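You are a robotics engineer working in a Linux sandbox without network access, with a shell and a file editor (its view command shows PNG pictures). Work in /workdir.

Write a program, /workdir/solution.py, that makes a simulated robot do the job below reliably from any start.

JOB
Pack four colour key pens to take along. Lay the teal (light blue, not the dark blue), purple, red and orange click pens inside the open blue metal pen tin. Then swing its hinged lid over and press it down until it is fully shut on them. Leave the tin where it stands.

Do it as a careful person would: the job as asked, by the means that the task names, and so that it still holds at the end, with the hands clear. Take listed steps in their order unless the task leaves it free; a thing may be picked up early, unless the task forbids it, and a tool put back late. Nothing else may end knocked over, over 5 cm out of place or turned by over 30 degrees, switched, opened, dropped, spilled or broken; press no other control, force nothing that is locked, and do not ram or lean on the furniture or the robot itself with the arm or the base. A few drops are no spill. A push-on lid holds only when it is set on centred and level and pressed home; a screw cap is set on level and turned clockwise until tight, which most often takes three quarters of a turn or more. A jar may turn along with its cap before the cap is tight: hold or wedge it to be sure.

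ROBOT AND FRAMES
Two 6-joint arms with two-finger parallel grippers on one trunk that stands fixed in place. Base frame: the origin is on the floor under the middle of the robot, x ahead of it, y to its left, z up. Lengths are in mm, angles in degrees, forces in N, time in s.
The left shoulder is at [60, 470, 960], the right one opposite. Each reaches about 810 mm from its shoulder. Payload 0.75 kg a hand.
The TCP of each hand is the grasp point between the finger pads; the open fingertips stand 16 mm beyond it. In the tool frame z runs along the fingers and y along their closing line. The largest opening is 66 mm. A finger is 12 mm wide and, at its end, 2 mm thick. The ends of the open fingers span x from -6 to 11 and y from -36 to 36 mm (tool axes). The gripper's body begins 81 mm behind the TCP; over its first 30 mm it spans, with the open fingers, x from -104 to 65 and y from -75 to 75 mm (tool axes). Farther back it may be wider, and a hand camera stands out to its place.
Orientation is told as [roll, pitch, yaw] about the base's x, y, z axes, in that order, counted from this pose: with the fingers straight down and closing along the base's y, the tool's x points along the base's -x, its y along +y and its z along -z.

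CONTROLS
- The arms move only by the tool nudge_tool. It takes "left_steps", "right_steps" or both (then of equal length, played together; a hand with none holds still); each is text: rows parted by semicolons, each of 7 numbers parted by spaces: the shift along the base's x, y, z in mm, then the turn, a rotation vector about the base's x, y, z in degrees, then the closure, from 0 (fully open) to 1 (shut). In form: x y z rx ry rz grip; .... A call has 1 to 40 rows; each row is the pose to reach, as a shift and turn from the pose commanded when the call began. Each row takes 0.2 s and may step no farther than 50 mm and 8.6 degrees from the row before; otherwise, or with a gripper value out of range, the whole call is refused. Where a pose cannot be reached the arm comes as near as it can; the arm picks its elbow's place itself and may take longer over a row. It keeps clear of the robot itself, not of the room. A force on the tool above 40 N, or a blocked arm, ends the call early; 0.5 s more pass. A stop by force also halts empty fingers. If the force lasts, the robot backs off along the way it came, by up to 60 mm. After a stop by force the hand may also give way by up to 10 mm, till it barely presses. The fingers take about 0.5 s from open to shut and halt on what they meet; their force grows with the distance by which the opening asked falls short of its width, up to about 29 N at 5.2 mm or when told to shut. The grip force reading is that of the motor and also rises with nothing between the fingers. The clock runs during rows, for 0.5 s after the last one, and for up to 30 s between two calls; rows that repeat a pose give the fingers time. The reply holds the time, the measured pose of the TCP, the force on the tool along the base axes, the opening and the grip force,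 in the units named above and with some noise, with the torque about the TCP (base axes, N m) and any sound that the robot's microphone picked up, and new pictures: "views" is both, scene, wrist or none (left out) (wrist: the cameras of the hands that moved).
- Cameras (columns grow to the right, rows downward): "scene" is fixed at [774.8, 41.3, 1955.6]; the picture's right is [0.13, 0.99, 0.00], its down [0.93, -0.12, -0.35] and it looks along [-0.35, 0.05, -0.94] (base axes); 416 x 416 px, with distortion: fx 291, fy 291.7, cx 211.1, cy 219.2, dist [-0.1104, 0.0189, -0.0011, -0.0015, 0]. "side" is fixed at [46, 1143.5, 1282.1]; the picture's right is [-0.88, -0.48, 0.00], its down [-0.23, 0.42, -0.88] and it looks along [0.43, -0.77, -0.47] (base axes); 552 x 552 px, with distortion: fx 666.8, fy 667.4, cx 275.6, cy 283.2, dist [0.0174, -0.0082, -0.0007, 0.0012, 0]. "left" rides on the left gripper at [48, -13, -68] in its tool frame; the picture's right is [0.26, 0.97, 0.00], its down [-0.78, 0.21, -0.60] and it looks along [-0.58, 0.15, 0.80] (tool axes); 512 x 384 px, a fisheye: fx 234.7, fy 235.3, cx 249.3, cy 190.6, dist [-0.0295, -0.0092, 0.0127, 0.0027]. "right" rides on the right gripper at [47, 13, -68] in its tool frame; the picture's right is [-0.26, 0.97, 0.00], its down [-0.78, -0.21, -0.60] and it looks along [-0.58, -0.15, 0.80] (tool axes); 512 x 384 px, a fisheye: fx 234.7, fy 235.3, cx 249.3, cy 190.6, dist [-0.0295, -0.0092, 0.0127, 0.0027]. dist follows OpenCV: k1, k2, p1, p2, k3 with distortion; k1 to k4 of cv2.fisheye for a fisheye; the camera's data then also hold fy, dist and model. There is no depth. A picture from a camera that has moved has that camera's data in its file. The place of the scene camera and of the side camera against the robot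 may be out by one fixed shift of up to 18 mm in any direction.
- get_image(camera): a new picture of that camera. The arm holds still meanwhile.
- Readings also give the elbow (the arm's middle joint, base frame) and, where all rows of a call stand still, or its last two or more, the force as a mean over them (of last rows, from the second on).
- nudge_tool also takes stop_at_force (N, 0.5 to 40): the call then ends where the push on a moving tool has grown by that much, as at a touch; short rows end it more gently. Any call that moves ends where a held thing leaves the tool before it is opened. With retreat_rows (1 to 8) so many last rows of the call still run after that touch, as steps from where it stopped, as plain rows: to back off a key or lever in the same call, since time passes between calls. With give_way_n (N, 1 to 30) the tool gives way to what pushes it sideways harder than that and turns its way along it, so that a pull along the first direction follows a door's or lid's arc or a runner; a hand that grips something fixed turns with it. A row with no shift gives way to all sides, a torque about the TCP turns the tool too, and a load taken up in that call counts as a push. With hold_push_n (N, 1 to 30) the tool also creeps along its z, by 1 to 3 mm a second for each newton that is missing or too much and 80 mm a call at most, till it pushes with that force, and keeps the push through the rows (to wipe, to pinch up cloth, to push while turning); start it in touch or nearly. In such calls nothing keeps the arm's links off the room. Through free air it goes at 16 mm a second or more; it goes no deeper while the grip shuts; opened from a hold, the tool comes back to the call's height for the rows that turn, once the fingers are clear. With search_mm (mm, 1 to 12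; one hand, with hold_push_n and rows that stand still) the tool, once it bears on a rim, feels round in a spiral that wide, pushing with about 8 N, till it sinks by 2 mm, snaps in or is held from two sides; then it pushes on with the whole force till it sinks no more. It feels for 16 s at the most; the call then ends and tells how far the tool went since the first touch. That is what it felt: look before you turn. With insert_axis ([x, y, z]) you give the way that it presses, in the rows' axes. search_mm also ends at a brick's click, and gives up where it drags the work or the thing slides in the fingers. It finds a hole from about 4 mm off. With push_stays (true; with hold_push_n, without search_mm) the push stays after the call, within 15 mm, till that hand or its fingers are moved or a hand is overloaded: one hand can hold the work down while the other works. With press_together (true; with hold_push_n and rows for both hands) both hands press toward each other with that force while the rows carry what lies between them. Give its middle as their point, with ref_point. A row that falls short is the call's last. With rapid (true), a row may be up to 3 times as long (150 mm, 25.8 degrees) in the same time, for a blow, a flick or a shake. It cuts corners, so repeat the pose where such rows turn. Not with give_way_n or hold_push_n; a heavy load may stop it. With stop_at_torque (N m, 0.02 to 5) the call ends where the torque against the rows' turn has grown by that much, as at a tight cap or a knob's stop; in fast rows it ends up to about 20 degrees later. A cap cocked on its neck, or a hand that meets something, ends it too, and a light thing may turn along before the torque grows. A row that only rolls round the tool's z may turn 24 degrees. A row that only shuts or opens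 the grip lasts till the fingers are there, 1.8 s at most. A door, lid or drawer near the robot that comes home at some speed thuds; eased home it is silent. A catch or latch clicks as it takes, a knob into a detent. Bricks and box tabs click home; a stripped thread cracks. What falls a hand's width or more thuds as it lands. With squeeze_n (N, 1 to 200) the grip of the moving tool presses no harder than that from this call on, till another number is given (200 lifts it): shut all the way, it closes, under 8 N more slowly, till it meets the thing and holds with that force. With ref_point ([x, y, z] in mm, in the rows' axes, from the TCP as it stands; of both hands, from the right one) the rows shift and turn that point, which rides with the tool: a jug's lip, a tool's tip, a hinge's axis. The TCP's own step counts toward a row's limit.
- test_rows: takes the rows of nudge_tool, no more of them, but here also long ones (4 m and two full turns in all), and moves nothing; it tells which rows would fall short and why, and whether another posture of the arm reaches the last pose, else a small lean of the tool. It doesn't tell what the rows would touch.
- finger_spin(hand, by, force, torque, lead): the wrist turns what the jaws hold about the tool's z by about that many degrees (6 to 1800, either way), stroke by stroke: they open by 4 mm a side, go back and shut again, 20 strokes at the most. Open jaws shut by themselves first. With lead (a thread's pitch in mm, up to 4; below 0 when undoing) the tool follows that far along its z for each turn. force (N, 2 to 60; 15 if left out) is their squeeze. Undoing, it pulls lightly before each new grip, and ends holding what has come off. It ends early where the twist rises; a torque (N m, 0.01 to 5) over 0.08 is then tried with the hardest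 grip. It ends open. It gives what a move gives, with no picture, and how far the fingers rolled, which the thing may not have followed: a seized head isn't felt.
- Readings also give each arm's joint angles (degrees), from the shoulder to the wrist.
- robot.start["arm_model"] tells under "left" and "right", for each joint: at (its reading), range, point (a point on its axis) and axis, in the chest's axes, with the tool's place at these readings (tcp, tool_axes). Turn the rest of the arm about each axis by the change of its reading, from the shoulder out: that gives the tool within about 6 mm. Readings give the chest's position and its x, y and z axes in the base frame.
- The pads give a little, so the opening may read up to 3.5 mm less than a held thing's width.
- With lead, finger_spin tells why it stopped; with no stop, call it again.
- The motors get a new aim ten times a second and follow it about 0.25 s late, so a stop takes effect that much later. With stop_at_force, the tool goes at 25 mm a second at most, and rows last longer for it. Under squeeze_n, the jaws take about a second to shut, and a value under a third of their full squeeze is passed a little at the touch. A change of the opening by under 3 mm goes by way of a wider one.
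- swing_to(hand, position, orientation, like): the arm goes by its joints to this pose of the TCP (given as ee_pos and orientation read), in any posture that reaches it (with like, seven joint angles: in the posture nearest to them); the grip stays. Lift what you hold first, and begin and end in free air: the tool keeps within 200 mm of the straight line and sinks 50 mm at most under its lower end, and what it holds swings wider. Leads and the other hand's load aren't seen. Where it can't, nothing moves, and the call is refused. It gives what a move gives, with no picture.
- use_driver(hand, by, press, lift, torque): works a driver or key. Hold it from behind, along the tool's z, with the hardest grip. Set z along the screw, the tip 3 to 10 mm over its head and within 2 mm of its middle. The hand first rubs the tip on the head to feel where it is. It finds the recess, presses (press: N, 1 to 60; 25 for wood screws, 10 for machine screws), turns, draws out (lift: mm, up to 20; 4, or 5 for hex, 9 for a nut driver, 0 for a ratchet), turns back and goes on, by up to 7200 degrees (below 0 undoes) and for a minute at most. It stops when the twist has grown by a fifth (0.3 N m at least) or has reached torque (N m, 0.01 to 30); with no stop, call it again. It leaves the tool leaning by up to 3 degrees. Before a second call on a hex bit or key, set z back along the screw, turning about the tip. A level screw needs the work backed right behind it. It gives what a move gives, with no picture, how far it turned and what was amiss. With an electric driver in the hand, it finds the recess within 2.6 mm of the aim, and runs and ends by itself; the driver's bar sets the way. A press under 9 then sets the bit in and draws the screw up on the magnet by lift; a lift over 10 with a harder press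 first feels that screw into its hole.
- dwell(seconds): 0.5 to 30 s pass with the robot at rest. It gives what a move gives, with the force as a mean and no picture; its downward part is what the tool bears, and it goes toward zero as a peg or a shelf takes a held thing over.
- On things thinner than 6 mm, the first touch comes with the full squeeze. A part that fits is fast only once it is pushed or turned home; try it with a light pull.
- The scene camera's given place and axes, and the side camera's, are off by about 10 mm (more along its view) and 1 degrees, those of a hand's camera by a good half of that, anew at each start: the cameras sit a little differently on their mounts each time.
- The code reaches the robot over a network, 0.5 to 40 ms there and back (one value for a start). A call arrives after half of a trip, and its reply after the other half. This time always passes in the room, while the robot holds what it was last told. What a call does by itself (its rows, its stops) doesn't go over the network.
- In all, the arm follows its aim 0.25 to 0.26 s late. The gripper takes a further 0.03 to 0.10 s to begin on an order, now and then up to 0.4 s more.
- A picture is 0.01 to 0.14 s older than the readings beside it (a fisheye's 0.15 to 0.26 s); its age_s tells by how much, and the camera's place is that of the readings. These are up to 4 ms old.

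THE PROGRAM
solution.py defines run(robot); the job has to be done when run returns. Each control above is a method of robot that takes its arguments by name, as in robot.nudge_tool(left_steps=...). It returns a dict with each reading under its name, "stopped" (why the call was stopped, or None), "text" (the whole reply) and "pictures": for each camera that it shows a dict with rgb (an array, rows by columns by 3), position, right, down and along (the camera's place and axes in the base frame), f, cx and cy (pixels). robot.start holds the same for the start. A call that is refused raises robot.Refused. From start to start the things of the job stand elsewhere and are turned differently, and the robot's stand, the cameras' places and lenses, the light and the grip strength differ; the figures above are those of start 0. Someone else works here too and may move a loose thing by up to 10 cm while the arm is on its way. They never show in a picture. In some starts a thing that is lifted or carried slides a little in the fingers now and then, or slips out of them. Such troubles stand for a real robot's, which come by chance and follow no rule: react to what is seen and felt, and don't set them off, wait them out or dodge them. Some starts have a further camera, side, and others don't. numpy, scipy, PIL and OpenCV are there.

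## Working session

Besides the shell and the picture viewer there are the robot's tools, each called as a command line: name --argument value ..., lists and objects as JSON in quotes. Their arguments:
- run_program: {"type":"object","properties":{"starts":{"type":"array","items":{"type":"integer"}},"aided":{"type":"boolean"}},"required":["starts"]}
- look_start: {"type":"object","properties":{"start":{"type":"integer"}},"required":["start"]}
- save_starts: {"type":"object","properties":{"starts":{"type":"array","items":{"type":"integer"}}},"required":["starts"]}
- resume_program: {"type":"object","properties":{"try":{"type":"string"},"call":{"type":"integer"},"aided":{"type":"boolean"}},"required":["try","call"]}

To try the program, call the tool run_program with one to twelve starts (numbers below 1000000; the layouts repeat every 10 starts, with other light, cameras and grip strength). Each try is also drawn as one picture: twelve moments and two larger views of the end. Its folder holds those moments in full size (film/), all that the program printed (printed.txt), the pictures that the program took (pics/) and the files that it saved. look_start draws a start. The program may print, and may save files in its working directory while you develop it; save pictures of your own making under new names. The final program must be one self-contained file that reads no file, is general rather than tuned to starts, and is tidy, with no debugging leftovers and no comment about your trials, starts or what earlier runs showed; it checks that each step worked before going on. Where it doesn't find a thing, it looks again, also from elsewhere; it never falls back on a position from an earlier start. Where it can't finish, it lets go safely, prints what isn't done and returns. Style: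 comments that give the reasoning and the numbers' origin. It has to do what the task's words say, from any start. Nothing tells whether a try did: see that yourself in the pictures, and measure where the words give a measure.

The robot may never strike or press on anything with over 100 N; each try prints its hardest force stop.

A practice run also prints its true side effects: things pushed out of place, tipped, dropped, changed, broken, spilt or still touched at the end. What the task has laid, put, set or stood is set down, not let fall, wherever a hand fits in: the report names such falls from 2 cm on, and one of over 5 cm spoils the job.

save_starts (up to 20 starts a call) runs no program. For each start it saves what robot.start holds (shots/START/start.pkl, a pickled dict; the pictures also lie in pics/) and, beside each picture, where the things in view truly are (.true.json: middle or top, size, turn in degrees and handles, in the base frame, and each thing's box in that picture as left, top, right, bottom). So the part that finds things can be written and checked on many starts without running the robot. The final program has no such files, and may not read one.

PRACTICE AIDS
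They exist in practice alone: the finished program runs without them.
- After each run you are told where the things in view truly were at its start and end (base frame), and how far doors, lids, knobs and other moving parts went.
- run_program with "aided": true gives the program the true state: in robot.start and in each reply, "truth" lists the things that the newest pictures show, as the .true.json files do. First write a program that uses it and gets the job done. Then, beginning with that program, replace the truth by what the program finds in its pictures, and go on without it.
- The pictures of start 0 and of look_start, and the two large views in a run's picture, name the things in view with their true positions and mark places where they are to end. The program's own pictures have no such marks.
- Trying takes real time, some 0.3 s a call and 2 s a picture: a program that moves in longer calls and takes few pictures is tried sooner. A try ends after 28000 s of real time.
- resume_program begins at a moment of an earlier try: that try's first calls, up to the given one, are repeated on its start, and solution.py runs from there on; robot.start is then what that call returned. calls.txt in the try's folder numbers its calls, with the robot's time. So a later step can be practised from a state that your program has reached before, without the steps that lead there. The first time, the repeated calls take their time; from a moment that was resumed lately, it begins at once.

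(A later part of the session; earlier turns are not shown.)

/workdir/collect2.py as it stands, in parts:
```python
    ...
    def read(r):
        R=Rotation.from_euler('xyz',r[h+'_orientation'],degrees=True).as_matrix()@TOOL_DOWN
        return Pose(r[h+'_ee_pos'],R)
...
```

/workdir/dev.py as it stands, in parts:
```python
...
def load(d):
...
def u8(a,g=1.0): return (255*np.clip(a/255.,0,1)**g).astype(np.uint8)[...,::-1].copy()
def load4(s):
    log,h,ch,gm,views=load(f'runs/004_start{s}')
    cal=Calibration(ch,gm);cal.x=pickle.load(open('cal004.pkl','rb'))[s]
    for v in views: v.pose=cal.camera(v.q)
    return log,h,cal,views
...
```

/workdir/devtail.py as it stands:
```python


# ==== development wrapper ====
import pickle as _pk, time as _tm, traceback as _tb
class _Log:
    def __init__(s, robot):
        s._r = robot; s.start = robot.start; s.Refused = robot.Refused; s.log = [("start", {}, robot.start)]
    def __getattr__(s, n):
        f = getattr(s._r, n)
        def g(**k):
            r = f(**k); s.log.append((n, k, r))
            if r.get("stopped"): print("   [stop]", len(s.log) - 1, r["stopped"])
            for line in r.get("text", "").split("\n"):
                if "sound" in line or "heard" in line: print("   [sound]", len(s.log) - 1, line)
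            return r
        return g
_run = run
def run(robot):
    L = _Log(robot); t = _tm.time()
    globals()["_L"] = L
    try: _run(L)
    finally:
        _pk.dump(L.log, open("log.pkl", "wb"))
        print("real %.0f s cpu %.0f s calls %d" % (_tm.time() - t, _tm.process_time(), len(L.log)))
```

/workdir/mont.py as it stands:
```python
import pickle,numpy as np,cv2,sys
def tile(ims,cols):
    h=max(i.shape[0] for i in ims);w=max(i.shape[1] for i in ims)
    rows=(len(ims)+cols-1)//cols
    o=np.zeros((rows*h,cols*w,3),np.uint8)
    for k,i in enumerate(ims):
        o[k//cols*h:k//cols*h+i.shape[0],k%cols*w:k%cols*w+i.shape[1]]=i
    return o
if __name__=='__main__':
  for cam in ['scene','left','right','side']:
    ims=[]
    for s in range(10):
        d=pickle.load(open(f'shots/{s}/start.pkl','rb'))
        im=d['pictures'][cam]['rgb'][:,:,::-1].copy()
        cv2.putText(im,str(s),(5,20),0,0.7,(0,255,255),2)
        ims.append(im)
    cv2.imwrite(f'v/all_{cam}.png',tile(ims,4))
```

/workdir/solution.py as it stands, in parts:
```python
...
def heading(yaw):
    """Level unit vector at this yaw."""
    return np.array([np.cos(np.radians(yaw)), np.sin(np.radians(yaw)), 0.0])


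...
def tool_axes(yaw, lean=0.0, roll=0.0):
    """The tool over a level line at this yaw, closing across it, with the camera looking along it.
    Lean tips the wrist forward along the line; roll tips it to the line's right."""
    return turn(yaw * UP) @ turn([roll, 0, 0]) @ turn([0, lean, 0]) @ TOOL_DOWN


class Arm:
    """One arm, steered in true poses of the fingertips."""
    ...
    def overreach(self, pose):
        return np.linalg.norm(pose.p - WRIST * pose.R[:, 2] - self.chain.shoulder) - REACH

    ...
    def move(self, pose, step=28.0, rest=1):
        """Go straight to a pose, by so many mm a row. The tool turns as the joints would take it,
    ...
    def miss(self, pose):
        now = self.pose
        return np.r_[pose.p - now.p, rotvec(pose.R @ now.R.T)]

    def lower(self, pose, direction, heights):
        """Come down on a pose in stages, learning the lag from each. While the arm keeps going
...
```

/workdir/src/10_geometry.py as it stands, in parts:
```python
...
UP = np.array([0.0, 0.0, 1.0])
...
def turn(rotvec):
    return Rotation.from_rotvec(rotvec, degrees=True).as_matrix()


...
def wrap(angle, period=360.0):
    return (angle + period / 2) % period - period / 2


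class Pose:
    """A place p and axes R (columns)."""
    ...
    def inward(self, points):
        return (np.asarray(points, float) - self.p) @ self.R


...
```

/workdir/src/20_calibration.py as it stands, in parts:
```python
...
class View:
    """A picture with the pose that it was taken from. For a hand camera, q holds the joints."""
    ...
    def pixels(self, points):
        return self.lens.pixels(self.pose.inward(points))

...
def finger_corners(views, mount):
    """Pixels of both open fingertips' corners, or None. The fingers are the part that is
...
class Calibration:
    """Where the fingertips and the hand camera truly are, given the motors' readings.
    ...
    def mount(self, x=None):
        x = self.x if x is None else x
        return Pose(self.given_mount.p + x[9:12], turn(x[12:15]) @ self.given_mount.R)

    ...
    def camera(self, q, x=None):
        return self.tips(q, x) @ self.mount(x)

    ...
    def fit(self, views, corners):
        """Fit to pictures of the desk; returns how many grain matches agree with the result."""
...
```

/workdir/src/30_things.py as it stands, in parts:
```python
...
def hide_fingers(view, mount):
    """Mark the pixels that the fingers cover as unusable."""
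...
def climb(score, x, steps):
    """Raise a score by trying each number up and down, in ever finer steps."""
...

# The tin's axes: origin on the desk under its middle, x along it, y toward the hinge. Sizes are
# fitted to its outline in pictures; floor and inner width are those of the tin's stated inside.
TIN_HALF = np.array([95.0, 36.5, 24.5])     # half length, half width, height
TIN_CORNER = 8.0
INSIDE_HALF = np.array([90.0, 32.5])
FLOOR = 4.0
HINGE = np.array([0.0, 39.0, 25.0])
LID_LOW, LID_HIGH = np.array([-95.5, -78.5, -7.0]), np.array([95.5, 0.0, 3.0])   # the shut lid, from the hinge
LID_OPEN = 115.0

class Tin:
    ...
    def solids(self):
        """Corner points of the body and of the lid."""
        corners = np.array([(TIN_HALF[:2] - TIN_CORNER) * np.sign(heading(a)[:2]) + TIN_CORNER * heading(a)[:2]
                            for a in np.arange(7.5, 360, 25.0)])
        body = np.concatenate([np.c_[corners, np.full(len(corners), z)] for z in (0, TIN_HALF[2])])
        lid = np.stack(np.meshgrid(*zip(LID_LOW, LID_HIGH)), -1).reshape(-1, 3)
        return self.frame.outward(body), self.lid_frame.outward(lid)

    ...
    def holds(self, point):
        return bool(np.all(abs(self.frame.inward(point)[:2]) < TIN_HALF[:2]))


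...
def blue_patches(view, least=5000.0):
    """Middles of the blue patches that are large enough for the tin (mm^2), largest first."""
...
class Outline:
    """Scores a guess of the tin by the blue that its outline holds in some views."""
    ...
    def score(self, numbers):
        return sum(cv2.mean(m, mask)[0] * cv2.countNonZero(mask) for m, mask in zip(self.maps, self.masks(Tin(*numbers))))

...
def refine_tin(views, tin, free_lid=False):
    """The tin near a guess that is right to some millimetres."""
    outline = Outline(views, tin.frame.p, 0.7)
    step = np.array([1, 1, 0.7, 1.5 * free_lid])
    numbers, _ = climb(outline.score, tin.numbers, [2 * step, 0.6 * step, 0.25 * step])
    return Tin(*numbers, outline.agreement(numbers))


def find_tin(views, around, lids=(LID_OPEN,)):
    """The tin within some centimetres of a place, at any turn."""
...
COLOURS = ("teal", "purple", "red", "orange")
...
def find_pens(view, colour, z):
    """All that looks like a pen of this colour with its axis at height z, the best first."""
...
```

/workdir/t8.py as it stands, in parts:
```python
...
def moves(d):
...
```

```bash
cd /workdir; head -30 runs/006_start3/printed.txt; cat >> dev.py <<'E'
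def pics(d,sel,g=.7,cols=3,scale=1):
    log=pickle.load(open(d+'/log.pkl','rb'))
    P=[(k,l[2]['pictures']) for k,l in enumerate(log) if k and l[2].get('pictures')]
    ims=[]
    for i in sel:
        k,p=P[i];im=u8(np.array(list(p.values())[0]['rgb'],float),g)
        if scale!=1: im=cv2.resize(im,None,fx=scale,fy=scale,interpolation=cv2.INTER_AREA)
        cv2.putText(im,'%d (call %d)'%(i,k),(5,20),0,0.6,(0,255,255),2);ims.append(im)
    cv2.imwrite('/workdir/v/a.png',tile(ims,cols));return len(P)
E
python3 -c "
from dev import *
print(pics('runs/006_start3',[10,11,14,15,17,18,19,22,23]))"
```

```text
calibration 2159 tin [490.1 533.7  45.2 115. ] 0.97824115
teal hover [-0.6 -1.   0. ] 0.29327136902961115 0.7814935455322266
  grasp {'station': 3, 'flip': 0, 'lean': 0, 'roll': 0, 'slant': 0.0}
  near [-1.2  0.8  0. ] 0.7876919494891297 0.9867037353515625 miss [-1.5  1.4 -0.1  0.2 -0.2 -0. ]
  touch [ 1.4  0.7  1.1  0.2  0.1 -0.1] lag [-1.4  2.6 -0.8 -0.2 -1.   0.6]
  shut 8.7 [ 1.  -0.1  1.3  0.1  0.3 -0.4]
  lifted 8.7 [ 5.7  8.3 15.2  2.5 -1.  -0.4]
  tin [0.6 0.6 0.  0. ] 0.96073616 opening 8.7
  others [] stops [17, 17] [24, 24]
  down [ 0.1  0.4 -0.8]
  swept [ 0.1  0.4 -0.7]
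  out [ 5.6 -5.7 18.1]
  tin [ 2.  -2.4  0.   0. ] 0.9765283
    teal [-75.6  21.6  68.7  35.4] q 0.99
purple hover [1.3 1.2 0. ] 0.05927077406500558 0.9754446849822999
  grasp {'station': -7, 'flip': 180, 'lean': 21, 'roll': 12, 'slant': 0.0}
  near [-1.8 -2.9  0. ] 0.3618329129041058 0.9988634033203125 miss [-2.1 -0.7 -2.7 -0.1  0.3 -0.1]
  touch [ 1.3  0.8 -0.4  0.1 -0.   0. ] lag [ 2.4 -0.8  2.6  0.7 -1.1  0. ]
  shut 8.8 [ 1.3  0.4  1.9 -0.  -0.3 -0.1]
  lifted 8.8 [ 6.1  5.  17.4  0.2 -2.4  0.2]
  tin [0.6 0.  0.2 0. ] 0.96506095 opening 8.8
  others [28.5] stops [12, 12, -4] [21, 21, 9]
  down [-1.8  0.6  0.1]
  swept [-1.7  0.5  0.3]
  swept [-2.6 -4.5  2.2]
  out [ 5.3 -4.7 20. ]
  tin [ 1.4 -1.4  0.6  0. ] 0.9739421
    teal [-77.7  13.7  67.3  17.7] q 0.99
    purple [ 73.1  -0.3 -71.9   0.8] q 1.00
red hover [0.2 0.3 0. ] -1.236502906916737 0.9959084777832031
29
```

View /workdir/v/a.png

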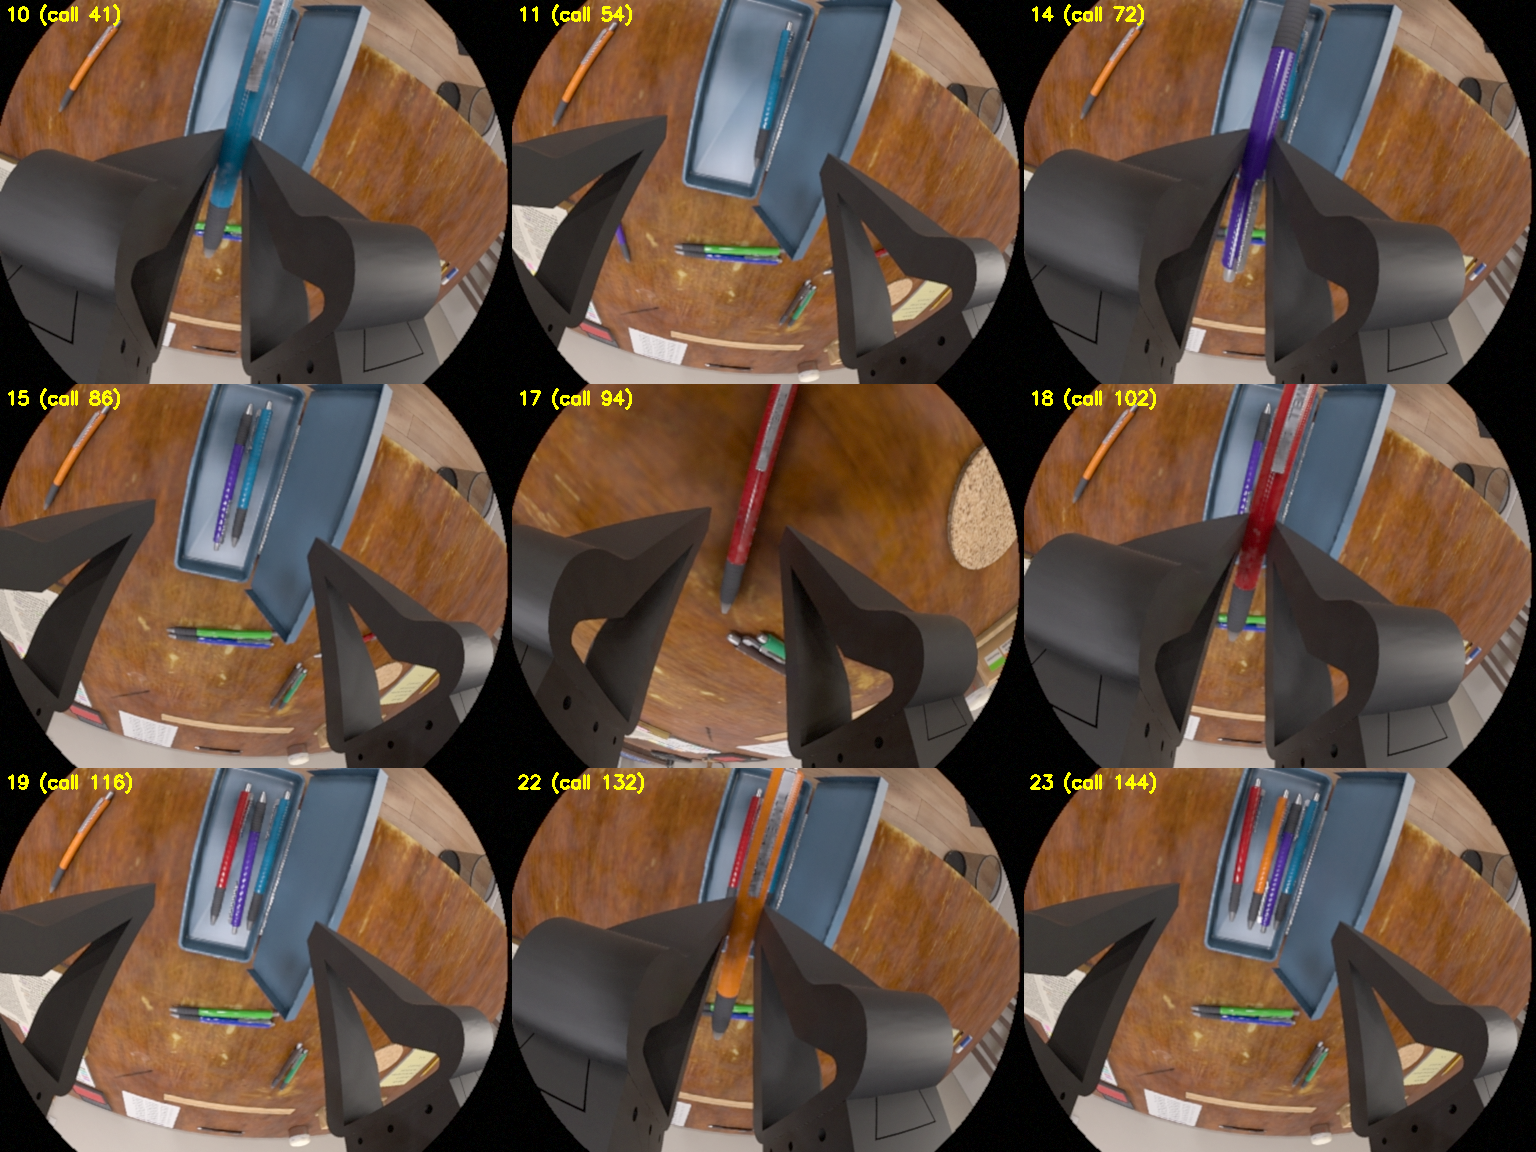

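```bash
cd /workdir; cat >> devtail.py <<'E'
_Job = Job
class Job(_Job):
    def __init__(s, robot):
        _Job.__init__(s, robot); globals()["_J"] = s
_run2 = run
def run(robot):
    try: _run2(robot)
    finally:
        if "_J" in globals() and _J.arm: _pk.dump(_J.arm.calibration.x, open("cal.pkl", "wb"))
E
cat >> dev.py <<'E'
def loadrun(d):
    log,h,ch,gm,views=load(d)
    cal=Calibration(ch,gm)
    if os.path.exists(d+'/cal.pkl'): cal.x=pickle.load(open(d+'/cal.pkl','rb'))
    else:
        cal.fit(views[:8],finger_corners(views[:8],gm));pickle.dump(cal.x,open(d+'/cal.pkl','wb'))
    for v in views: v.pose=cal.camera(v.q);hide_fingers(v,cal.mount())
    return log,h,cal,views
def draw_tin(v,tin,im,S=1):
    def line(P,c):
        P=np.concatenate([np.linspace(a,b,12) for a,b in zip(P,P[1:])])
        cv2.polylines(im,[np.round(((v.pixels(P)+.5)*S-.5)*16).astype(np.int32)],False,c,1,cv2.LINE_AA,4)
    body,lid=tin.solids();n=len(body)//2
    line(np.r_[body[n:],body[n:n+1]],(0,255,255))
    for a,b in [(0,1),(2,3),(4,5),(6,7),(0,2),(1,3),(4,6),(5,7),(0,4),(1,5),(2,6),(3,7)]: line(lid[[a,b]],(0,255,0))
    return line
E
cat > t11.py <<'E'
from dev import *
log,h,cal,views=loadrun('runs/006_start3')
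tin=find_tin(views[:8],np.array([490,533,0]));print(tin.numbers)
ims=[]
for i in (10,11,14,15,18,19,22,23):
    v=views[i];tin=refine_tin([v],tin)
    T={t['name']:t for t in v.truth if 'centre' in t};tt=T['pen tin'];F=Pose([*tt['centre'][:2],760],turn(UP*tt['yaw']))
    print(i,tin.numbers,tt['centre'],tt['yaw'],T['pen tin lid'].get('angle'),'free',refine_tin([v],tin,True).numbers)
    for k in COLOURS:
        t=T.get(k+' click pen')
        if t and t['centre'][2]<790 and abs(F.inward(t['centre'])[1])<40:
            f=[p for p in find_pens(v,k,769) if tin.holds(p.middle)]
            print('   ',k,F.inward(t['centre']),wrap(t['yaw']-tt['yaw'],180),[(tin.frame.inward(p.middle+2.5*p.along),round(wrap(p.yaw-tin.yaw,180),1)) for p in f[:1]])
    if i in (11,19,23):
        im=cv2.resize(u8(v.rgb,.7),None,fx=3,fy=3,interpolation=cv2.INTER_CUBIC);draw_tin(v,tin,im,3);ims.append(im[:800,450:1100])
print(T['pen tin lid'])
cv2.imwrite('v/a.png',tile(ims,3))
E
python3 t11.py
```

```text
[489.4 533.6  45.  115. ]
10 [490.  533.6  45.  115. ] [477.0, 540.0, 772.0] 46.0 None free [490.  534.8  44.7 113.2]
11 [492.6 531.   45.4 115. ] [480.0, 539.0, 772.0] 45.0 None free [492.6 532.1  45.2 113.7]
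    teal [-1.4 26.9  9. ] 4.0 [(array([-0.1, 29.3,  9. ]), np.float64(5.3))]
14 [492.6 531.9  45.  115. ] [480.0, 539.0, 772.0] 45.0 None free [493.2 533.2  44.6 112.9]
    teal [-1.4 26.9  9. ] 4.0 [(array([-36.7,  27.1,   9. ]), np.float64(5.8))]
15 [494.6 530.2  46.2 115. ] [481.0, 537.0, 772.0] 46.0 None free [493.  530.4  45.5 112.8]
    teal [-1.9 13.5  9. ] 2.0 [(array([-2.2, 16. ,  9. ]), np.float64(1.3))]
    purple [-3.6 -2.1  9. ] 1.0 [(array([-1.5,  0.5,  9. ]), np.float64(-0.7))]
18 [494.6 530.8  46.2 115. ] [481.0, 537.0, 772.0] 46.0 None free [493.4 531.2  45.2 112.3]
    teal [-1.9 13.5  9. ] 2.0 []
    purple [-3.6 -2.1  9. ] 1.0 [(array([-2. , -0.1,  9. ]), np.float64(-0.7))]
19 [492.2 531.1  46.  115. ] [479.0, 538.0, 772.0] 46.0 None free [491.1 530.9  45.2 113.2]
    teal [-1.6 27.6  9. ] 0.0 [(array([-2.2, 30.5,  9. ]), np.float64(0.1))]
    purple [-3.3 10.7  9. ] 3.0 [(array([-2.2, 12.7,  9. ]), np.float64(2.7))]
    red [ 0.6 -7.8  9. ] 0.0 [(array([ 0.7, -6. ,  9. ]), np.float64(-0.5))]
22 [493.5 531.1  45.6 115. ] [479.0, 538.0, 772.0] 46.0 None free [492.2 532.3  45.3 112.3]
    teal [-1.6 27.6  9. ] 0.0 [(array([-3.7, 34.3,  9. ]), np.float64(-0.4))]
    purple [-3.3 10.7  9. ] 3.0 []
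    red [ 0.6 -7.8  9. ] 0.0 [(array([-38.4,  -5.3,   9. ]), np.float64(1.4))]
23 [488.5 533.9  45.4 115. ] [475.0, 541.0, 772.0] 46.0 None free [487.9 534.5  45.4 113.2]
    teal [-2.3 29.7  9. ] 0.0 [(array([-3. , 32.2,  9. ]), np.float64(0.3))]
    purple [-4.7 16.3  9. ] 1.0 [(array([-2.7, 18.6,  9. ]), np.float64(1.3))]
    red [ -1.1 -20.5   9. ] 4.0 [(array([ -0.9, -17.4,   9. ]), np.float64(3.6))]
    orange [3.6 3.5 9. ] 0.0 []
{'name': 'pen tin lid', 'centre': [435.0, 580.0, 821.0], 'handles': [[424.0, 590.0, 854.0]], 'moves': 'turns', 'axis': [-0.7, -0.72, 0.0], 'pivot': [447.0, 568.0, 785.0], 'now': 115.0, 'shut_open': [0.0, 115.0]}
```

View /workdir/v/a.png

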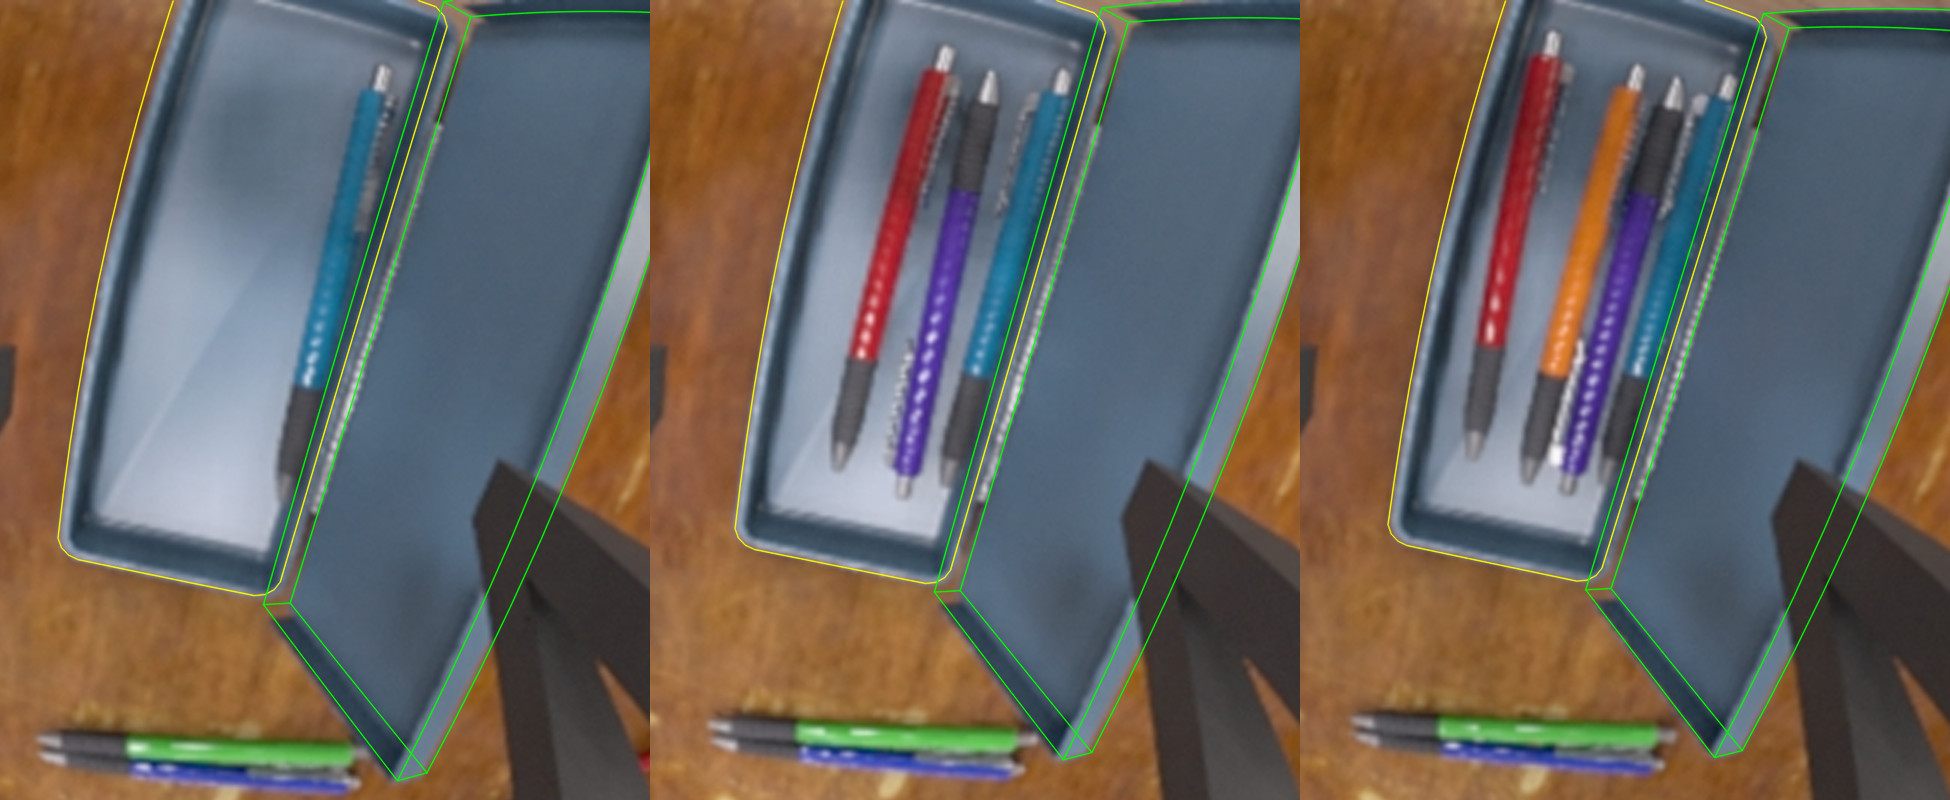

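```bash
cd /workdir; cat > t12.py <<'E'
from dev import *
import dev
sets=[]
log,h,cal,views=loadrun('runs/006_start3')
tin=find_tin(views[:8],np.array([490,533,0]));sets.append([Outline(views[:8],tin.frame.p,.8),tin.numbers,0.3,None])
for i in (11,15,19,23):
    tin=refine_tin([views[i]],tin);sets.append([Outline([views[i]],tin.frame.p,.5),tin.numbers,0.4,views[i]])
for s in (0,5,8):
    log,h,cal,vs=load4(s)
    for v in vs: hide_fingers(v,cal.mount())
    tin=find_tin(vs[:8],blue_patches(View(log[0][2]['pictures']['scene']))[0]);sets.append([Outline(vs,tin.frame.p,.8),tin.numbers,.3,None])
def setshape(x):
    dev.TIN_HALF[:2]=x[:2];dev.LID_LOW[:]=[-x[2],-x[3],-x[4]];dev.LID_HIGH[:]=[x[2],x[5],x[6]];dev.TIN_HALF[2]=x[7]
x=np.array([95,36.5,95.5,78.5,7,0,3,24.5])
def sc(x):
    setshape(x);return sum(o.score(n)*w for o,n,w,_ in sets)
for it in range(5):
    x,b=climb(sc,x,[np.ones(8)*.6]);setshape(x)
    for S in sets: S[1]=climb(S[0].score,S[1],[np.array([.4,.4,.3,0])])[0]
    print(x,b)
    bias=[]
    for o,n,w,v in sets[1:5]:
        tin=Tin(*n);T={t['name']:t for t in v.truth if 'centre' in t};tt=T['pen tin'];F=Pose([*tt['centre'][:2],760],turn(UP*tt['yaw']))
        for k in COLOURS[:3]:
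            f=[p for p in find_pens(v,k,769) if tin.holds(p.middle)]
            if f: bias.append(tin.frame.inward(f[0].middle+2.5*f[0].along)-F.inward(T[k+' click pen']['centre']))
    print('  bias',np.mean(bias,0))
E
timeout 550 python3 t12.py
```

```text
[95.  35.3 95.5 77.9  7.   0.   2.4 24.5] 265711.16401397774
  bias [0.6 2.3 0. ]
[95.  35.3 95.5 77.9  7.   0.   2.4 24.5] 266035.4781160113
  bias [0.6 2.3 0. ]
[95.  35.3 95.5 77.9  7.   0.   2.4 24.5] 266035.4781160113
  bias [0.6 2.3 0. ]
[95.  35.3 95.5 77.9  7.   0.   2.4 24.5] 266035.4781160113
  bias [0.6 2.3 0. ]
[95.  35.3 95.5 77.9  7.   0.   2.4 24.5] 266035.4781160113
  bias [0.6 2.3 0. ]
```

```bash
cd /workdir; python3 - <<'E'
import pickle
log=pickle.load(open('runs/006_start3/log.pkl','rb'))
for t in log[0][2]['truth']:
    if 'tin' in t['name']: print(t)
for t in log[-1][2]['truth']:
    if 'tin' in t['name']: print(t)
E
sed -i 's/^x=np.array.*/x=np.array([95,37.5,95.5,76,7,0,2,24.5])\nfor S in sets: S[1]=S[1]+np.r_[2*Tin(*S[1]).frame.R[:2,1],0,0]/' t12.py; timeout 550 python3 t12.py
```

```text
{'name': 'pen tin', 'top': [477.0, 540.0, 764.0], 'size': [180.0, 65.0], 'yaw': 46.0}
{'name': 'pen tin lid', 'centre': [437.0, 580.0, 821.0], 'handles': [[426.0, 590.0, 854.0]], 'moves': 'turns', 'axis': [-0.7, -0.71, 0.0], 'pivot': [449.0, 567.0, 785.0], 'now': 115.0, 'shut_open': [0.0, 115.0]}
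{'name': 'pen tin', 'centre': [477.0, 540.0, 772.0], 'size': [190.0, 75.0, 24.0], 'yaw': 46.0, 'tilt': 0, 'foot_top_z': [760.0, 784.0]}
{'name': 'pen tin', 'top': [481.0, 540.0, 764.0], 'size': [180.0, 65.0], 'yaw': 46.0}
{'name': 'pen tin lid', 'centre': [482.0, 539.0, 786.0], 'handles': [[508.0, 514.0, 785.0]], 'moves': 'turns', 'axis': [-0.7, -0.72, 0.0], 'pivot': [454.0, 567.0, 785.0], 'now': -0.0, 'shut_open': [0.0, 115.0]}
{'name': 'pen tin', 'centre': [481.0, 540.0, 772.0], 'size': [190.0, 75.0, 24.0], 'yaw': 46.0, 'tilt': 0, 'foot_top_z': [760.0, 784.0]}
[95.  37.5 96.1 77.2  8.2 -4.8  0.8 24.5] 265788.7593618572
  bias [0.7 0.4 0. ]
[95.  37.5 96.1 77.2  8.2 -4.8  0.8 24.5] 266117.67551969754
  bias [0.7 0.4 0. ]
[95.  37.5 96.1 77.2  8.2 -4.8  0.8 24.5] 266117.67551969754
  bias [0.7 0.4 0. ]
[95.  37.5 96.1 77.2  8.2 -4.8  0.8 24.5] 266117.67551969754
  bias [0.7 0.4 0. ]
[95.  37.5 96.1 77.2  8.2 -4.8  0.8 24.5] 266117.67551969754
  bias [0.7 0.4 0. ]
```

```bash
cd /workdir; python3 - <<'E'
p='/workdir/src/30_things.py';s=open(p).read()
a=s.index("# The tin's axes");b=s.index("LID_OPEN = ")
s=s[:a]+'''# The tin's axes: origin on the desk under its middle, x along it, y toward the hinge.
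# Its sizes are fitted to its outline in pictures; the walls are about 2 mm thick.
TIN_HALF = np.array([95.0, 37.5, 24.5])     # half length, half width, height
TIN_CORNER = 8.0
INSIDE_HALF = np.array([92.5, 35.0])
FLOOR = 4.0
HINGE = np.array([0.0, 39.0, 25.0])
LID_LOW, LID_HIGH = np.array([-96.0, -77.0, -8.0]), np.array([96.0, -4.0, 1.0])   # the shut lid, from the hinge
'''+s[b:]
open(p,'w').write(s)
E
cat > exp1.py <<'E'
def run(robot):
    np.set_printoptions(precision=1, suppress=True, linewidth=200)
    arm=Arm(robot,'right');sh=arm.chain.shoulder*[1,1,0]
    def P(r,z,lean=0,az=20): return Pose(sh+r*heading(az)+z*UP,tool_axes(az,lean))
    F=turn(20*UP)
    def rel(p0): 
        m=arm.miss(p0);return np.r_[-F.T@m[:3],-F.T@m[3:]]
    def force(): return _L.log[-1][2]['right_contact_force']
    for r,lean in ((370,0),(480,0),(640,-21)):
        for ff in (0,1):
            arm.move(P(r,850,lean));arm.lower(P(r,765,lean),UP,(30,10,0));p0=arm.pose
            print('r',r,'ff',ff)
            for dz in ((6,12,18,24,36,50) if not ff else (0,6,14,30)):
                arm.move(P(r+9*ff,765+dz+18*ff,lean),step=6);print('   ',dz,rel(p0))
    for o in (8,14,20,25):
        r=572+o+216*np.sin(np.radians(21))
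        arm.move(P(560,850,-21))
        try:
            arm.move(P(r-25,810,-21),step=15);f1=force()
            arm.move(P(r,762,-21),step=8);print('over',o,arm.overreach(arm.pose).round(),f1,force(),rel(P(r,762,-21)))
            arm.move(P(r-15,810,-21),step=8);print('   up',force())
        except Trouble as e: print(o,e)
E
cat src/*.py exp1.py devtail.py > solution.py
```

```text
(no output)
```

run_program --starts '[0]'

```text
start 0: the program ran to its end; ended at 115 s after 71 calls; force stops 1, the hardest at 40 N; side effects: none; picture: runs/007_start0/film.png
truly, at the start (base frame, mm): teal click pen middle [316.0, 693.0, 765.0], turned -134.0 degrees; pen tin top [559.0, 503.0, 764.0], turned 58.0 degrees; purple click pen middle [713.0, 506.0, 765.0], turned -112.0 degrees; orange click pen middle [632.0, 328.0, 765.0], turned -32.0 degrees; red click pen middle [422.0, 556.0, 765.0], turned 166.0 degrees; pen tin lid middle [511.0, 533.0, 821.0], turned to 115.0 degrees (shut 0.0, open 115.0); red pen clip middle [465.0, 546.0, 772.0], turned to -0.0 degrees (shut 0.0, open 9.0); orange pen clip middle [595.0, 352.0, 772.0], turned to -0.0 degrees (shut 0.0, open 9.0); pen tin middle [559.0, 503.0, 772.0], turned 58.0 degrees
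truly, at the end (base frame, mm): teal click pen middle [316.0, 693.0, 765.0], turned -134.0 degrees; pen tin top [559.0, 503.0, 764.0], turned 58.0 degrees; purple click pen middle [713.0, 506.0, 765.0], turned -112.0 degrees; orange click pen middle [632.0, 328.0, 765.0], turned -32.0 degrees; red click pen middle [422.0, 556.0, 765.0], turned 166.0 degrees; pen tin lid middle [511.0, 533.0, 821.0], turned to 115.0 degrees (shut 0.0, open 115.0); red pen clip middle [465.0, 546.0, 772.0], turned to -0.0 degrees (shut 0.0, open 9.0); orange pen clip middle [595.0, 352.0, 772.0], turned to -0.0 degrees (shut 0.0, open 9.0); pen tin middle [559.0, 503.0, 772.0], turned 58.0 degrees
truly, parts that move: pen tin lid turns from 0 (shut) to 115 (open) degrees: 115 at the start, 115 to 115 on the way, 115 at the end; red pen clip turns from 0 (shut) to 9 (open) degrees: -0 at the start, -0 to -0 on the way, -0 at the end; orange pen clip turns from 0 (shut) to 9 (open) degrees: -0 at the start, -0 to -0 on the way, -0 at the end
r 370 ff 0
    6 [ 2.8 -0.2  1.5  0.2 -0.2  0.1]
    12 [ 0.8 -0.5  2.1  0.2  0.6  0.1]
    18 [ 1.  -0.6  8.1  0.2  0.6  0.1]
    24 [ 0.3 -0.7 14.3  0.2  0.7  0.1]
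    36 [ 0.6 -0.6 25.4  0.2  0.7  0.1]
    50 [ 1.8 -0.4 38.8  0.2  0.7  0.1]
r 370 ff 1
    0 [ 6.6 -0.   7.8 -0.   0.8 -0.1]
    6 [ 5.3 -0.  11.2 -0.   1.2 -0.1]
    14 [ 5.5 -0.  18.4 -0.   1.2 -0.1]
    30 [ 7.   0.3 36.3 -0.   1.3 -0.1]
r 480 ff 0
    6 [-0.8  0.6 -0.6  0.2  0.1 -0.1]
    12 [-3.8  0.4 -0.9  0.2  0.9 -0.1]
    18 [-7.2  0.6 -0.9  0.2  1.7 -0. ]
    24 [-9.4  0.4  0.4  0.2  2.3 -0. ]
    36 [-9.8  0.5 13.   0.2  2.3 -0. ]
    50 [-9.9  0.5 26.4  0.2  2.5 -0. ]
r 480 ff 1
    0 [ 6.6  0.2 11.3 -0.   0.6 -0. ]
    6 [ 5.  -0.  11.5  0.   1.1 -0. ]
    14 [ 1.6  0.2 12.6  0.   2.2 -0. ]
    30 [ 1.3  0.1 23.6 -0.1  2.7  0. ]
r 640 ff 0
    6 [ 1.1  0.3 -0.4  0.2 -0.5 -0. ]
    12 [ 0.1  0.5 -1.1  0.2 -0.1 -0. ]
    18 [-3.2  0.5 -2.3  0.2  0.8 -0. ]
    24 [-5.1  0.4 -1.9  0.2  1.4 -0. ]
    36 [-7.   0.5  2.2  0.2  2.  -0. ]
    50 [-5.5  0.4 19.1  0.2  1.9 -0. ]
r 640 ff 1
    0 [ 9.6 -0.3 19.5 -0.   0.  -0.5]
    6 [ 8.1 -0.2 18.9 -0.   0.5 -0.5]
    14 [ 6.3 -0.  19.8 -0.   1.2 -0.5]
    30 [ 1.5  0.7 18.9 -0.   2.5 -0.5]
over 8 8.0 [-28.5, -9.1, 1.4] [-32.8, -11.3, 3.5] [-1.1  1.1 -2.6 -0.1  0.3 -0.1]
   up [30.0, 10.5, -8.1]
over 14 14.0 [-28.5, -11.5, 1.4] [-34.4, -12.3, 3.7] [-1.4  1.6 -4.4 -0.1  0.3 -0.2]
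   up [32.5, 11.9, -8.3]
over 20 19.0 [-29.9, -10.0, 1.6] [-35.5, -13.1, 2.9] [-1.6  1.3 -3.9 -0.1  0.3 -0.1]
   up [33.5, 11.7, -6.8]
over 25 25.0 [-30.8, -12.1, 1.0] [-35.9, -13.4, 3.3] [-1.   1.1 -3.3 -0.1  0.3 -0.2]
   [stop] 70 stopped in row 5 (right hand): the force on the tool passed its limit at 40 N (the readings are from after the stop); the commanded pose is now the measured one
   up [12.1, 4.0, -6.7]
real 146 s cpu 2 s calls 72
```

```bash
cd /workdir; cat runs/007_start0/printed.txt
```

```text
r 370 ff 0
    6 [ 2.8 -0.2  1.5  0.2 -0.2  0.1]
    12 [ 0.8 -0.5  2.1  0.2  0.6  0.1]
    18 [ 1.  -0.6  8.1  0.2  0.6  0.1]
    24 [ 0.3 -0.7 14.3  0.2  0.7  0.1]
    36 [ 0.6 -0.6 25.4  0.2  0.7  0.1]
    50 [ 1.8 -0.4 38.8  0.2  0.7  0.1]
r 370 ff 1
    0 [ 6.6 -0.   7.8 -0.   0.8 -0.1]
    6 [ 5.3 -0.  11.2 -0.   1.2 -0.1]
    14 [ 5.5 -0.  18.4 -0.   1.2 -0.1]
    30 [ 7.   0.3 36.3 -0.   1.3 -0.1]
r 480 ff 0
    6 [-0.8  0.6 -0.6  0.2  0.1 -0.1]
    12 [-3.8  0.4 -0.9  0.2  0.9 -0.1]
    18 [-7.2  0.6 -0.9  0.2  1.7 -0. ]
    24 [-9.4  0.4  0.4  0.2  2.3 -0. ]
    36 [-9.8  0.5 13.   0.2  2.3 -0. ]
    50 [-9.9  0.5 26.4  0.2  2.5 -0. ]
r 480 ff 1
    0 [ 6.6  0.2 11.3 -0.   0.6 -0. ]
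    6 [ 5.  -0.  11.5  0.   1.1 -0. ]
    14 [ 1.6  0.2 12.6  0.   2.2 -0. ]
    30 [ 1.3  0.1 23.6 -0.1  2.7  0. ]
r 640 ff 0
    6 [ 1.1  0.3 -0.4  0.2 -0.5 -0. ]
    12 [ 0.1  0.5 -1.1  0.2 -0.1 -0. ]
    18 [-3.2  0.5 -2.3  0.2  0.8 -0. ]
    24 [-5.1  0.4 -1.9  0.2  1.4 -0. ]
    36 [-7.   0.5  2.2  0.2  2.  -0. ]
    50 [-5.5  0.4 19.1  0.2  1.9 -0. ]
r 640 ff 1
    0 [ 9.6 -0.3 19.5 -0.   0.  -0.5]
    6 [ 8.1 -0.2 18.9 -0.   0.5 -0.5]
    14 [ 6.3 -0.  19.8 -0.   1.2 -0.5]
    30 [ 1.5  0.7 18.9 -0.   2.5 -0.5]
over 8 8.0 [-28.5, -9.1, 1.4] [-32.8, -11.3, 3.5] [-1.1  1.1 -2.6 -0.1  0.3 -0.1]
   up [30.0, 10.5, -8.1]
over 14 14.0 [-28.5, -11.5, 1.4] [-34.4, -12.3, 3.7] [-1.4  1.6 -4.4 -0.1  0.3 -0.2]
   up [32.5, 11.9, -8.3]
over 20 19.0 [-29.9, -10.0, 1.6] [-35.5, -13.1, 2.9] [-1.6  1.3 -3.9 -0.1  0.3 -0.1]
   up [33.5, 11.7, -6.8]
over 25 25.0 [-30.8, -12.1, 1.0] [-35.9, -13.4, 3.3] [-1.   1.1 -3.3 -0.1  0.3 -0.2]
   [stop] 70 stopped in row 5 (right hand): the force on the tool passed its limit at 40 N (the readings are from after the stop); the commanded pose is now the measured one
   up [12.1, 4.0, -6.7]
real 146 s cpu 2 s calls 72
```

```bash
cd /workdir; python3 -c "
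from t8 import *
for k,last,tot,lag,lev,e in moves('runs/007_start0')[:58]: print(k,'tot',tot[[1,2,4]].round(1),'lag',lag[[0,1,2,4]],'lev',lev[1:3],'e',e.round(1))"
```

```text
1 tot [ 16.1  12.9 -30.3] lag [-0.6  -0.75 -0.31  0.36] lev [0.37 0.25] e [ 2.9 -2.3  6.2]
2 tot [ 6.8  2.9 -9.7] lag [-0.43 -0.7  -0.18  0.18] lev [0.37 0.22] e [ 3.  -1.1  5.2]
3 tot [ 2.9  1.5 -3.9] lag [-0.26 -1.35  0.72 -0.27] lev [0.37 0.2 ] e [ 0.2 -1.7  6.2]
4 tot [ 2.4 -0.1 -1.1] lag [-0.09 -1.06  1.31 -0.15] lev [0.37 0.19] e [-5.3 -2.9  2.5]
5 tot [ 0.  -0.5  0.3] lag [-0.08  0.13  1.43 -0.66] lev [0.37 0.19] e [-8.  -3.5 -5.7]
6 tot [ 0.  -0.2  1. ] lag [-0.12  1.03  1.29 -0.62] lev [0.37 0.19] e [ -9.6  -4.4 -11.1]
7 tot [-0.9 -0.1  1. ] lag [-0.14  1.02  1.29 -0.61] lev [0.37 0.19] e [ -9.4  -4.4 -11.1]
8 tot [-0.9 -0.   1.1] lag [-0.16  0.91  1.41 -0.52] lev [0.37 0.2 ] e [-10.   -4.8 -10.9]
9 tot [-1.5 -0.4  1.9] lag [-0.13  1.01  1.43 -0.64] lev [0.37 0.2 ] e [ -9.7  -4.5 -11.8]
10 tot [-1.7 -0.7  2.4] lag [-0.11  1.15  1.29 -0.64] lev [0.37 0.21] e [ -8.7  -4.  -12.4]
11 tot [-4.1 -2.1  6.3] lag [-0.01  1.14  1.07 -0.41] lev [0.37 0.23] e [ -7.1  -2.7 -11.9]
12 tot [ 4.4  2.  -8.9] lag [-0.04 -1.17  0.39  0.08] lev [0.37 0.22] e [ 0.1 -0.3  6.2]
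13 tot [ 2.8  1.9 -4.2] lag [ 0.01 -1.24  0.95 -0.71] lev [0.37 0.2 ] e [-0.9  0.1  4.7]
14 tot [ 1.7 -0.1 -0.6] lag [-0.05 -1.01  1.2  -0.49] lev [0.37 0.19] e [-3.8 -1.4  2.5]
15 tot [ 0.1 -2.4  3.1] lag [-0.11  0.7   1.48 -0.98] lev [0.38 0.2 ] e [-8.8 -3.6 -9.9]
16 tot [-0.4 -0.1  1. ] lag [-0.11  1.06  1.52 -0.98] lev [0.38 0.2 ] e [ -9.9  -4.  -12.5]
17 tot [-1.  -0.2  1.2] lag [-0.11  1.15  1.55 -1.1 ] lev [0.38 0.2 ] e [ -9.7  -3.9 -13.3]
18 tot [-2.1 -1.   3.2] lag [-0.06  1.04  1.17 -0.51] lev [0.38 0.22] e [ -8.4  -3.1 -11.4]
19 tot [ 10.5 -29.   16.5] lag [-0.15 -0.85  1.97 -1.42] lev [0.48 0.27] e [-4.1 -2.5 -2.3]
20 tot [ 4.9  2.  -7.3] lag [-0.16 -0.93  1.19 -0.96] lev [0.48 0.26] e [-1.2 -1.5  2.5]
21 tot [ 1.9  0.6 -2.2] lag [-0.24 -0.91  0.91 -0.8 ] lev [0.48 0.25] e [ 0.4 -2.   3.7]
22 tot [ 1.3  0.2 -1.1] lag [-0.2  -0.75  0.66 -0.41] lev [0.48 0.24] e [ 0.2 -2.1  3.5]
23 tot [ 0.   0.1 -0. ] lag [-0.17  0.09  0.6  -0.78] lev [0.48 0.24] e [-0.8 -1.9 -3.3]
24 tot [0.  0.  0.7] lag [-0.2   0.78  0.72 -0.8 ] lev [0.48 0.24] e [-3.4 -3.1 -9.6]
25 tot [-0.   0.1  0.7] lag [-0.18  1.38  0.96 -0.83] lev [0.48 0.24] e [ -6.4  -4.  -15.6]
26 tot [-0.1 -0.   0.8] lag [-0.21  1.89  1.06 -0.85] lev [0.47 0.24] e [ -8.2  -4.9 -20.3]
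27 tot [-1.5 -0.1  1.5] lag [-0.19  1.65  1.36 -0.91] lev [0.47 0.24] e [ -8.7  -4.9 -19.7]
28 tot [-1.3 -0.6  2.1] lag [-0.19  1.72  1.34 -0.76] lev [0.47 0.25] e [ -8.7  -4.9 -20.3]
29 tot [-3.  -2.2  5.3] lag [-0.18  1.78  1.09 -0.47] lev [0.48 0.26] e [ -6.9  -4.2 -19.9]
30 tot [ 2.7  1.7 -7.3] lag [-0.16 -0.55  0.11 -0.06] lev [0.48 0.26] e [ 1.4 -1.   4.1]
31 tot [ 1.8  1.3 -3.1] lag [-0.14 -0.68  0.45 -0.27] lev [0.48 0.25] e [ 0.3 -0.7  3.7]
32 tot [ 1.1  0.  -1. ] lag [-0.1  -0.81  0.65 -0.24] lev [0.48 0.24] e [-0.6 -0.8  4. ]
33 tot [ 0.2 -3.   3.4] lag [-0.05 -0.24  1.01 -0.47] lev [0.49 0.25] e [-3.7 -1.4 -2.4]
34 tot [ 0.  -0.1  0.6] lag [-0.07  0.41  1.07 -0.67] lev [0.49 0.25] e [-5.  -2.1 -8.2]
35 tot [ 0.  -0.2  1.3] lag [-0.05  1.23  1.05 -0.38] lev [0.48 0.25] e [ -8.   -3.  -15.1]
36 tot [-0.9 -0.8  2.2] lag [-0.02  1.92  0.85 -0.37] lev [0.49 0.25] e [ -8.1  -3.1 -20.1]
37 tot [ 11.8 -30.2  -4.3] lag [ 0.01 -0.55  2.26 -1.01] lev [0.6  0.33] e [-5.1 -1.8 -7.1]
38 tot [ 4.1  1.7 -6.8] lag [ 0.06 -0.34  0.72 -0.68] lev [0.6  0.33] e [-0.4  0.1  0.1]
39 tot [ 1.  1. -2.] lag [ 0.13 -0.59  0.88 -0.49] lev [0.6  0.32] e [-1.4  0.4  1.7]
40 tot [ 1.3  0.  -0.8] lag [ 0.04 -0.52  1.01 -0.09] lev [0.6  0.32] e [-3.1 -1.1 -0.3]
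41 tot [-0.1  0.3 -0.8] lag [-0.08  0.08  1.51 -1.09] lev [0.6  0.32] e [-4.  -2.  -8.8]
42 tot [ 0.1 -0.2  0.5] lag [-0.06  0.76  1.4  -1.26] lev [0.6  0.32] e [ -4.9  -2.2 -15.5]
43 tot [-0.   0.1  0.9] lag [-0.06  1.29  1.58 -1.06] lev [0.6  0.32] e [ -7.8  -3.2 -22.6]
44 tot [-0.1 -0.1  0.8] lag [-0.07  1.77  1.61 -0.97] lev [0.6  0.32] e [ -9.4  -3.9 -28.2]
45 tot [-0.4 -0.2  1.2] lag [-0.06  2.38  1.82 -1.2 ] lev [0.6  0.32] e [-11.   -4.4 -36. ]
46 tot [-1.3 -0.9  2. ] lag [-0.07  2.19  1.62 -0.9 ] lev [0.6  0.32] e [ -9.6  -4.  -33.1]
47 tot [-2.1 -2.6  4.8] lag [-0.05  2.29  1.55 -0.84] lev [0.6  0.33] e [ -7.9  -3.2 -34.1]
48 tot [ 1.3  2.8 -6.9] lag [-0.06 -0.28  0.97 -0.49] lev [0.6  0.33] e [-2.1 -1.2 -2.4]
49 tot [ 0.9  0.9 -2.1] lag [-0.14 -0.84  1.26 -0.71] lev [0.6  0.32] e [-1.  -1.8  2.5]
50 tot [ 1.7  0.2 -1.2] lag [-0.21 -0.71  1.69 -1.08] lev [0.6  0.32] e [-2.2 -2.5 -1.1]
51 tot [ 0.7 -5.4  4.7] lag [-0.23 -0.74  2.1  -1.26] lev [0.61 0.33] e [-2.8 -3.3 -3.3]
52 tot [ 0.1 -0.2  0.6] lag [-0.22 -0.14  2.1  -1.36] lev [0.61 0.33] e [-4.1 -3.6 -9.9]
53 tot [ 0.  -0.4  1.1] lag [-0.2   0.53  1.99 -1.21] lev [0.61 0.33] e [ -5.7  -4.  -16.9]
54 tot [-0.1  0.1  1.3] lag [-0.14  1.6   2.88 -1.88] lev [0.61 0.32] e [-10.1  -4.9 -33.7]
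55 tot [-22.6  33.7 -11.7] lag [-0.11  1.77  1.17 -0.94] lev [0.52 0.3 ] e [ -6.1  -3.  -22.9]
56 tot [ 15.7 -25.1   7.5] lag [-0.02 -0.8   2.18 -1.27] lev [0.6  0.33] e [-4.1 -1.9 -3.2]
57 tot [ 11.4 -13.1   1.7] lag [-0.04 -0.79  2.27 -1.28] lev [0.62 0.33] e [-3.6 -1.8 -3.7]
58 tot [-5.6  6.3  1. ] lag [-0.07  2.39  0.68 -1.16] lev [0.61 0.32] e [ -5.   -2.5 -29.4]
```

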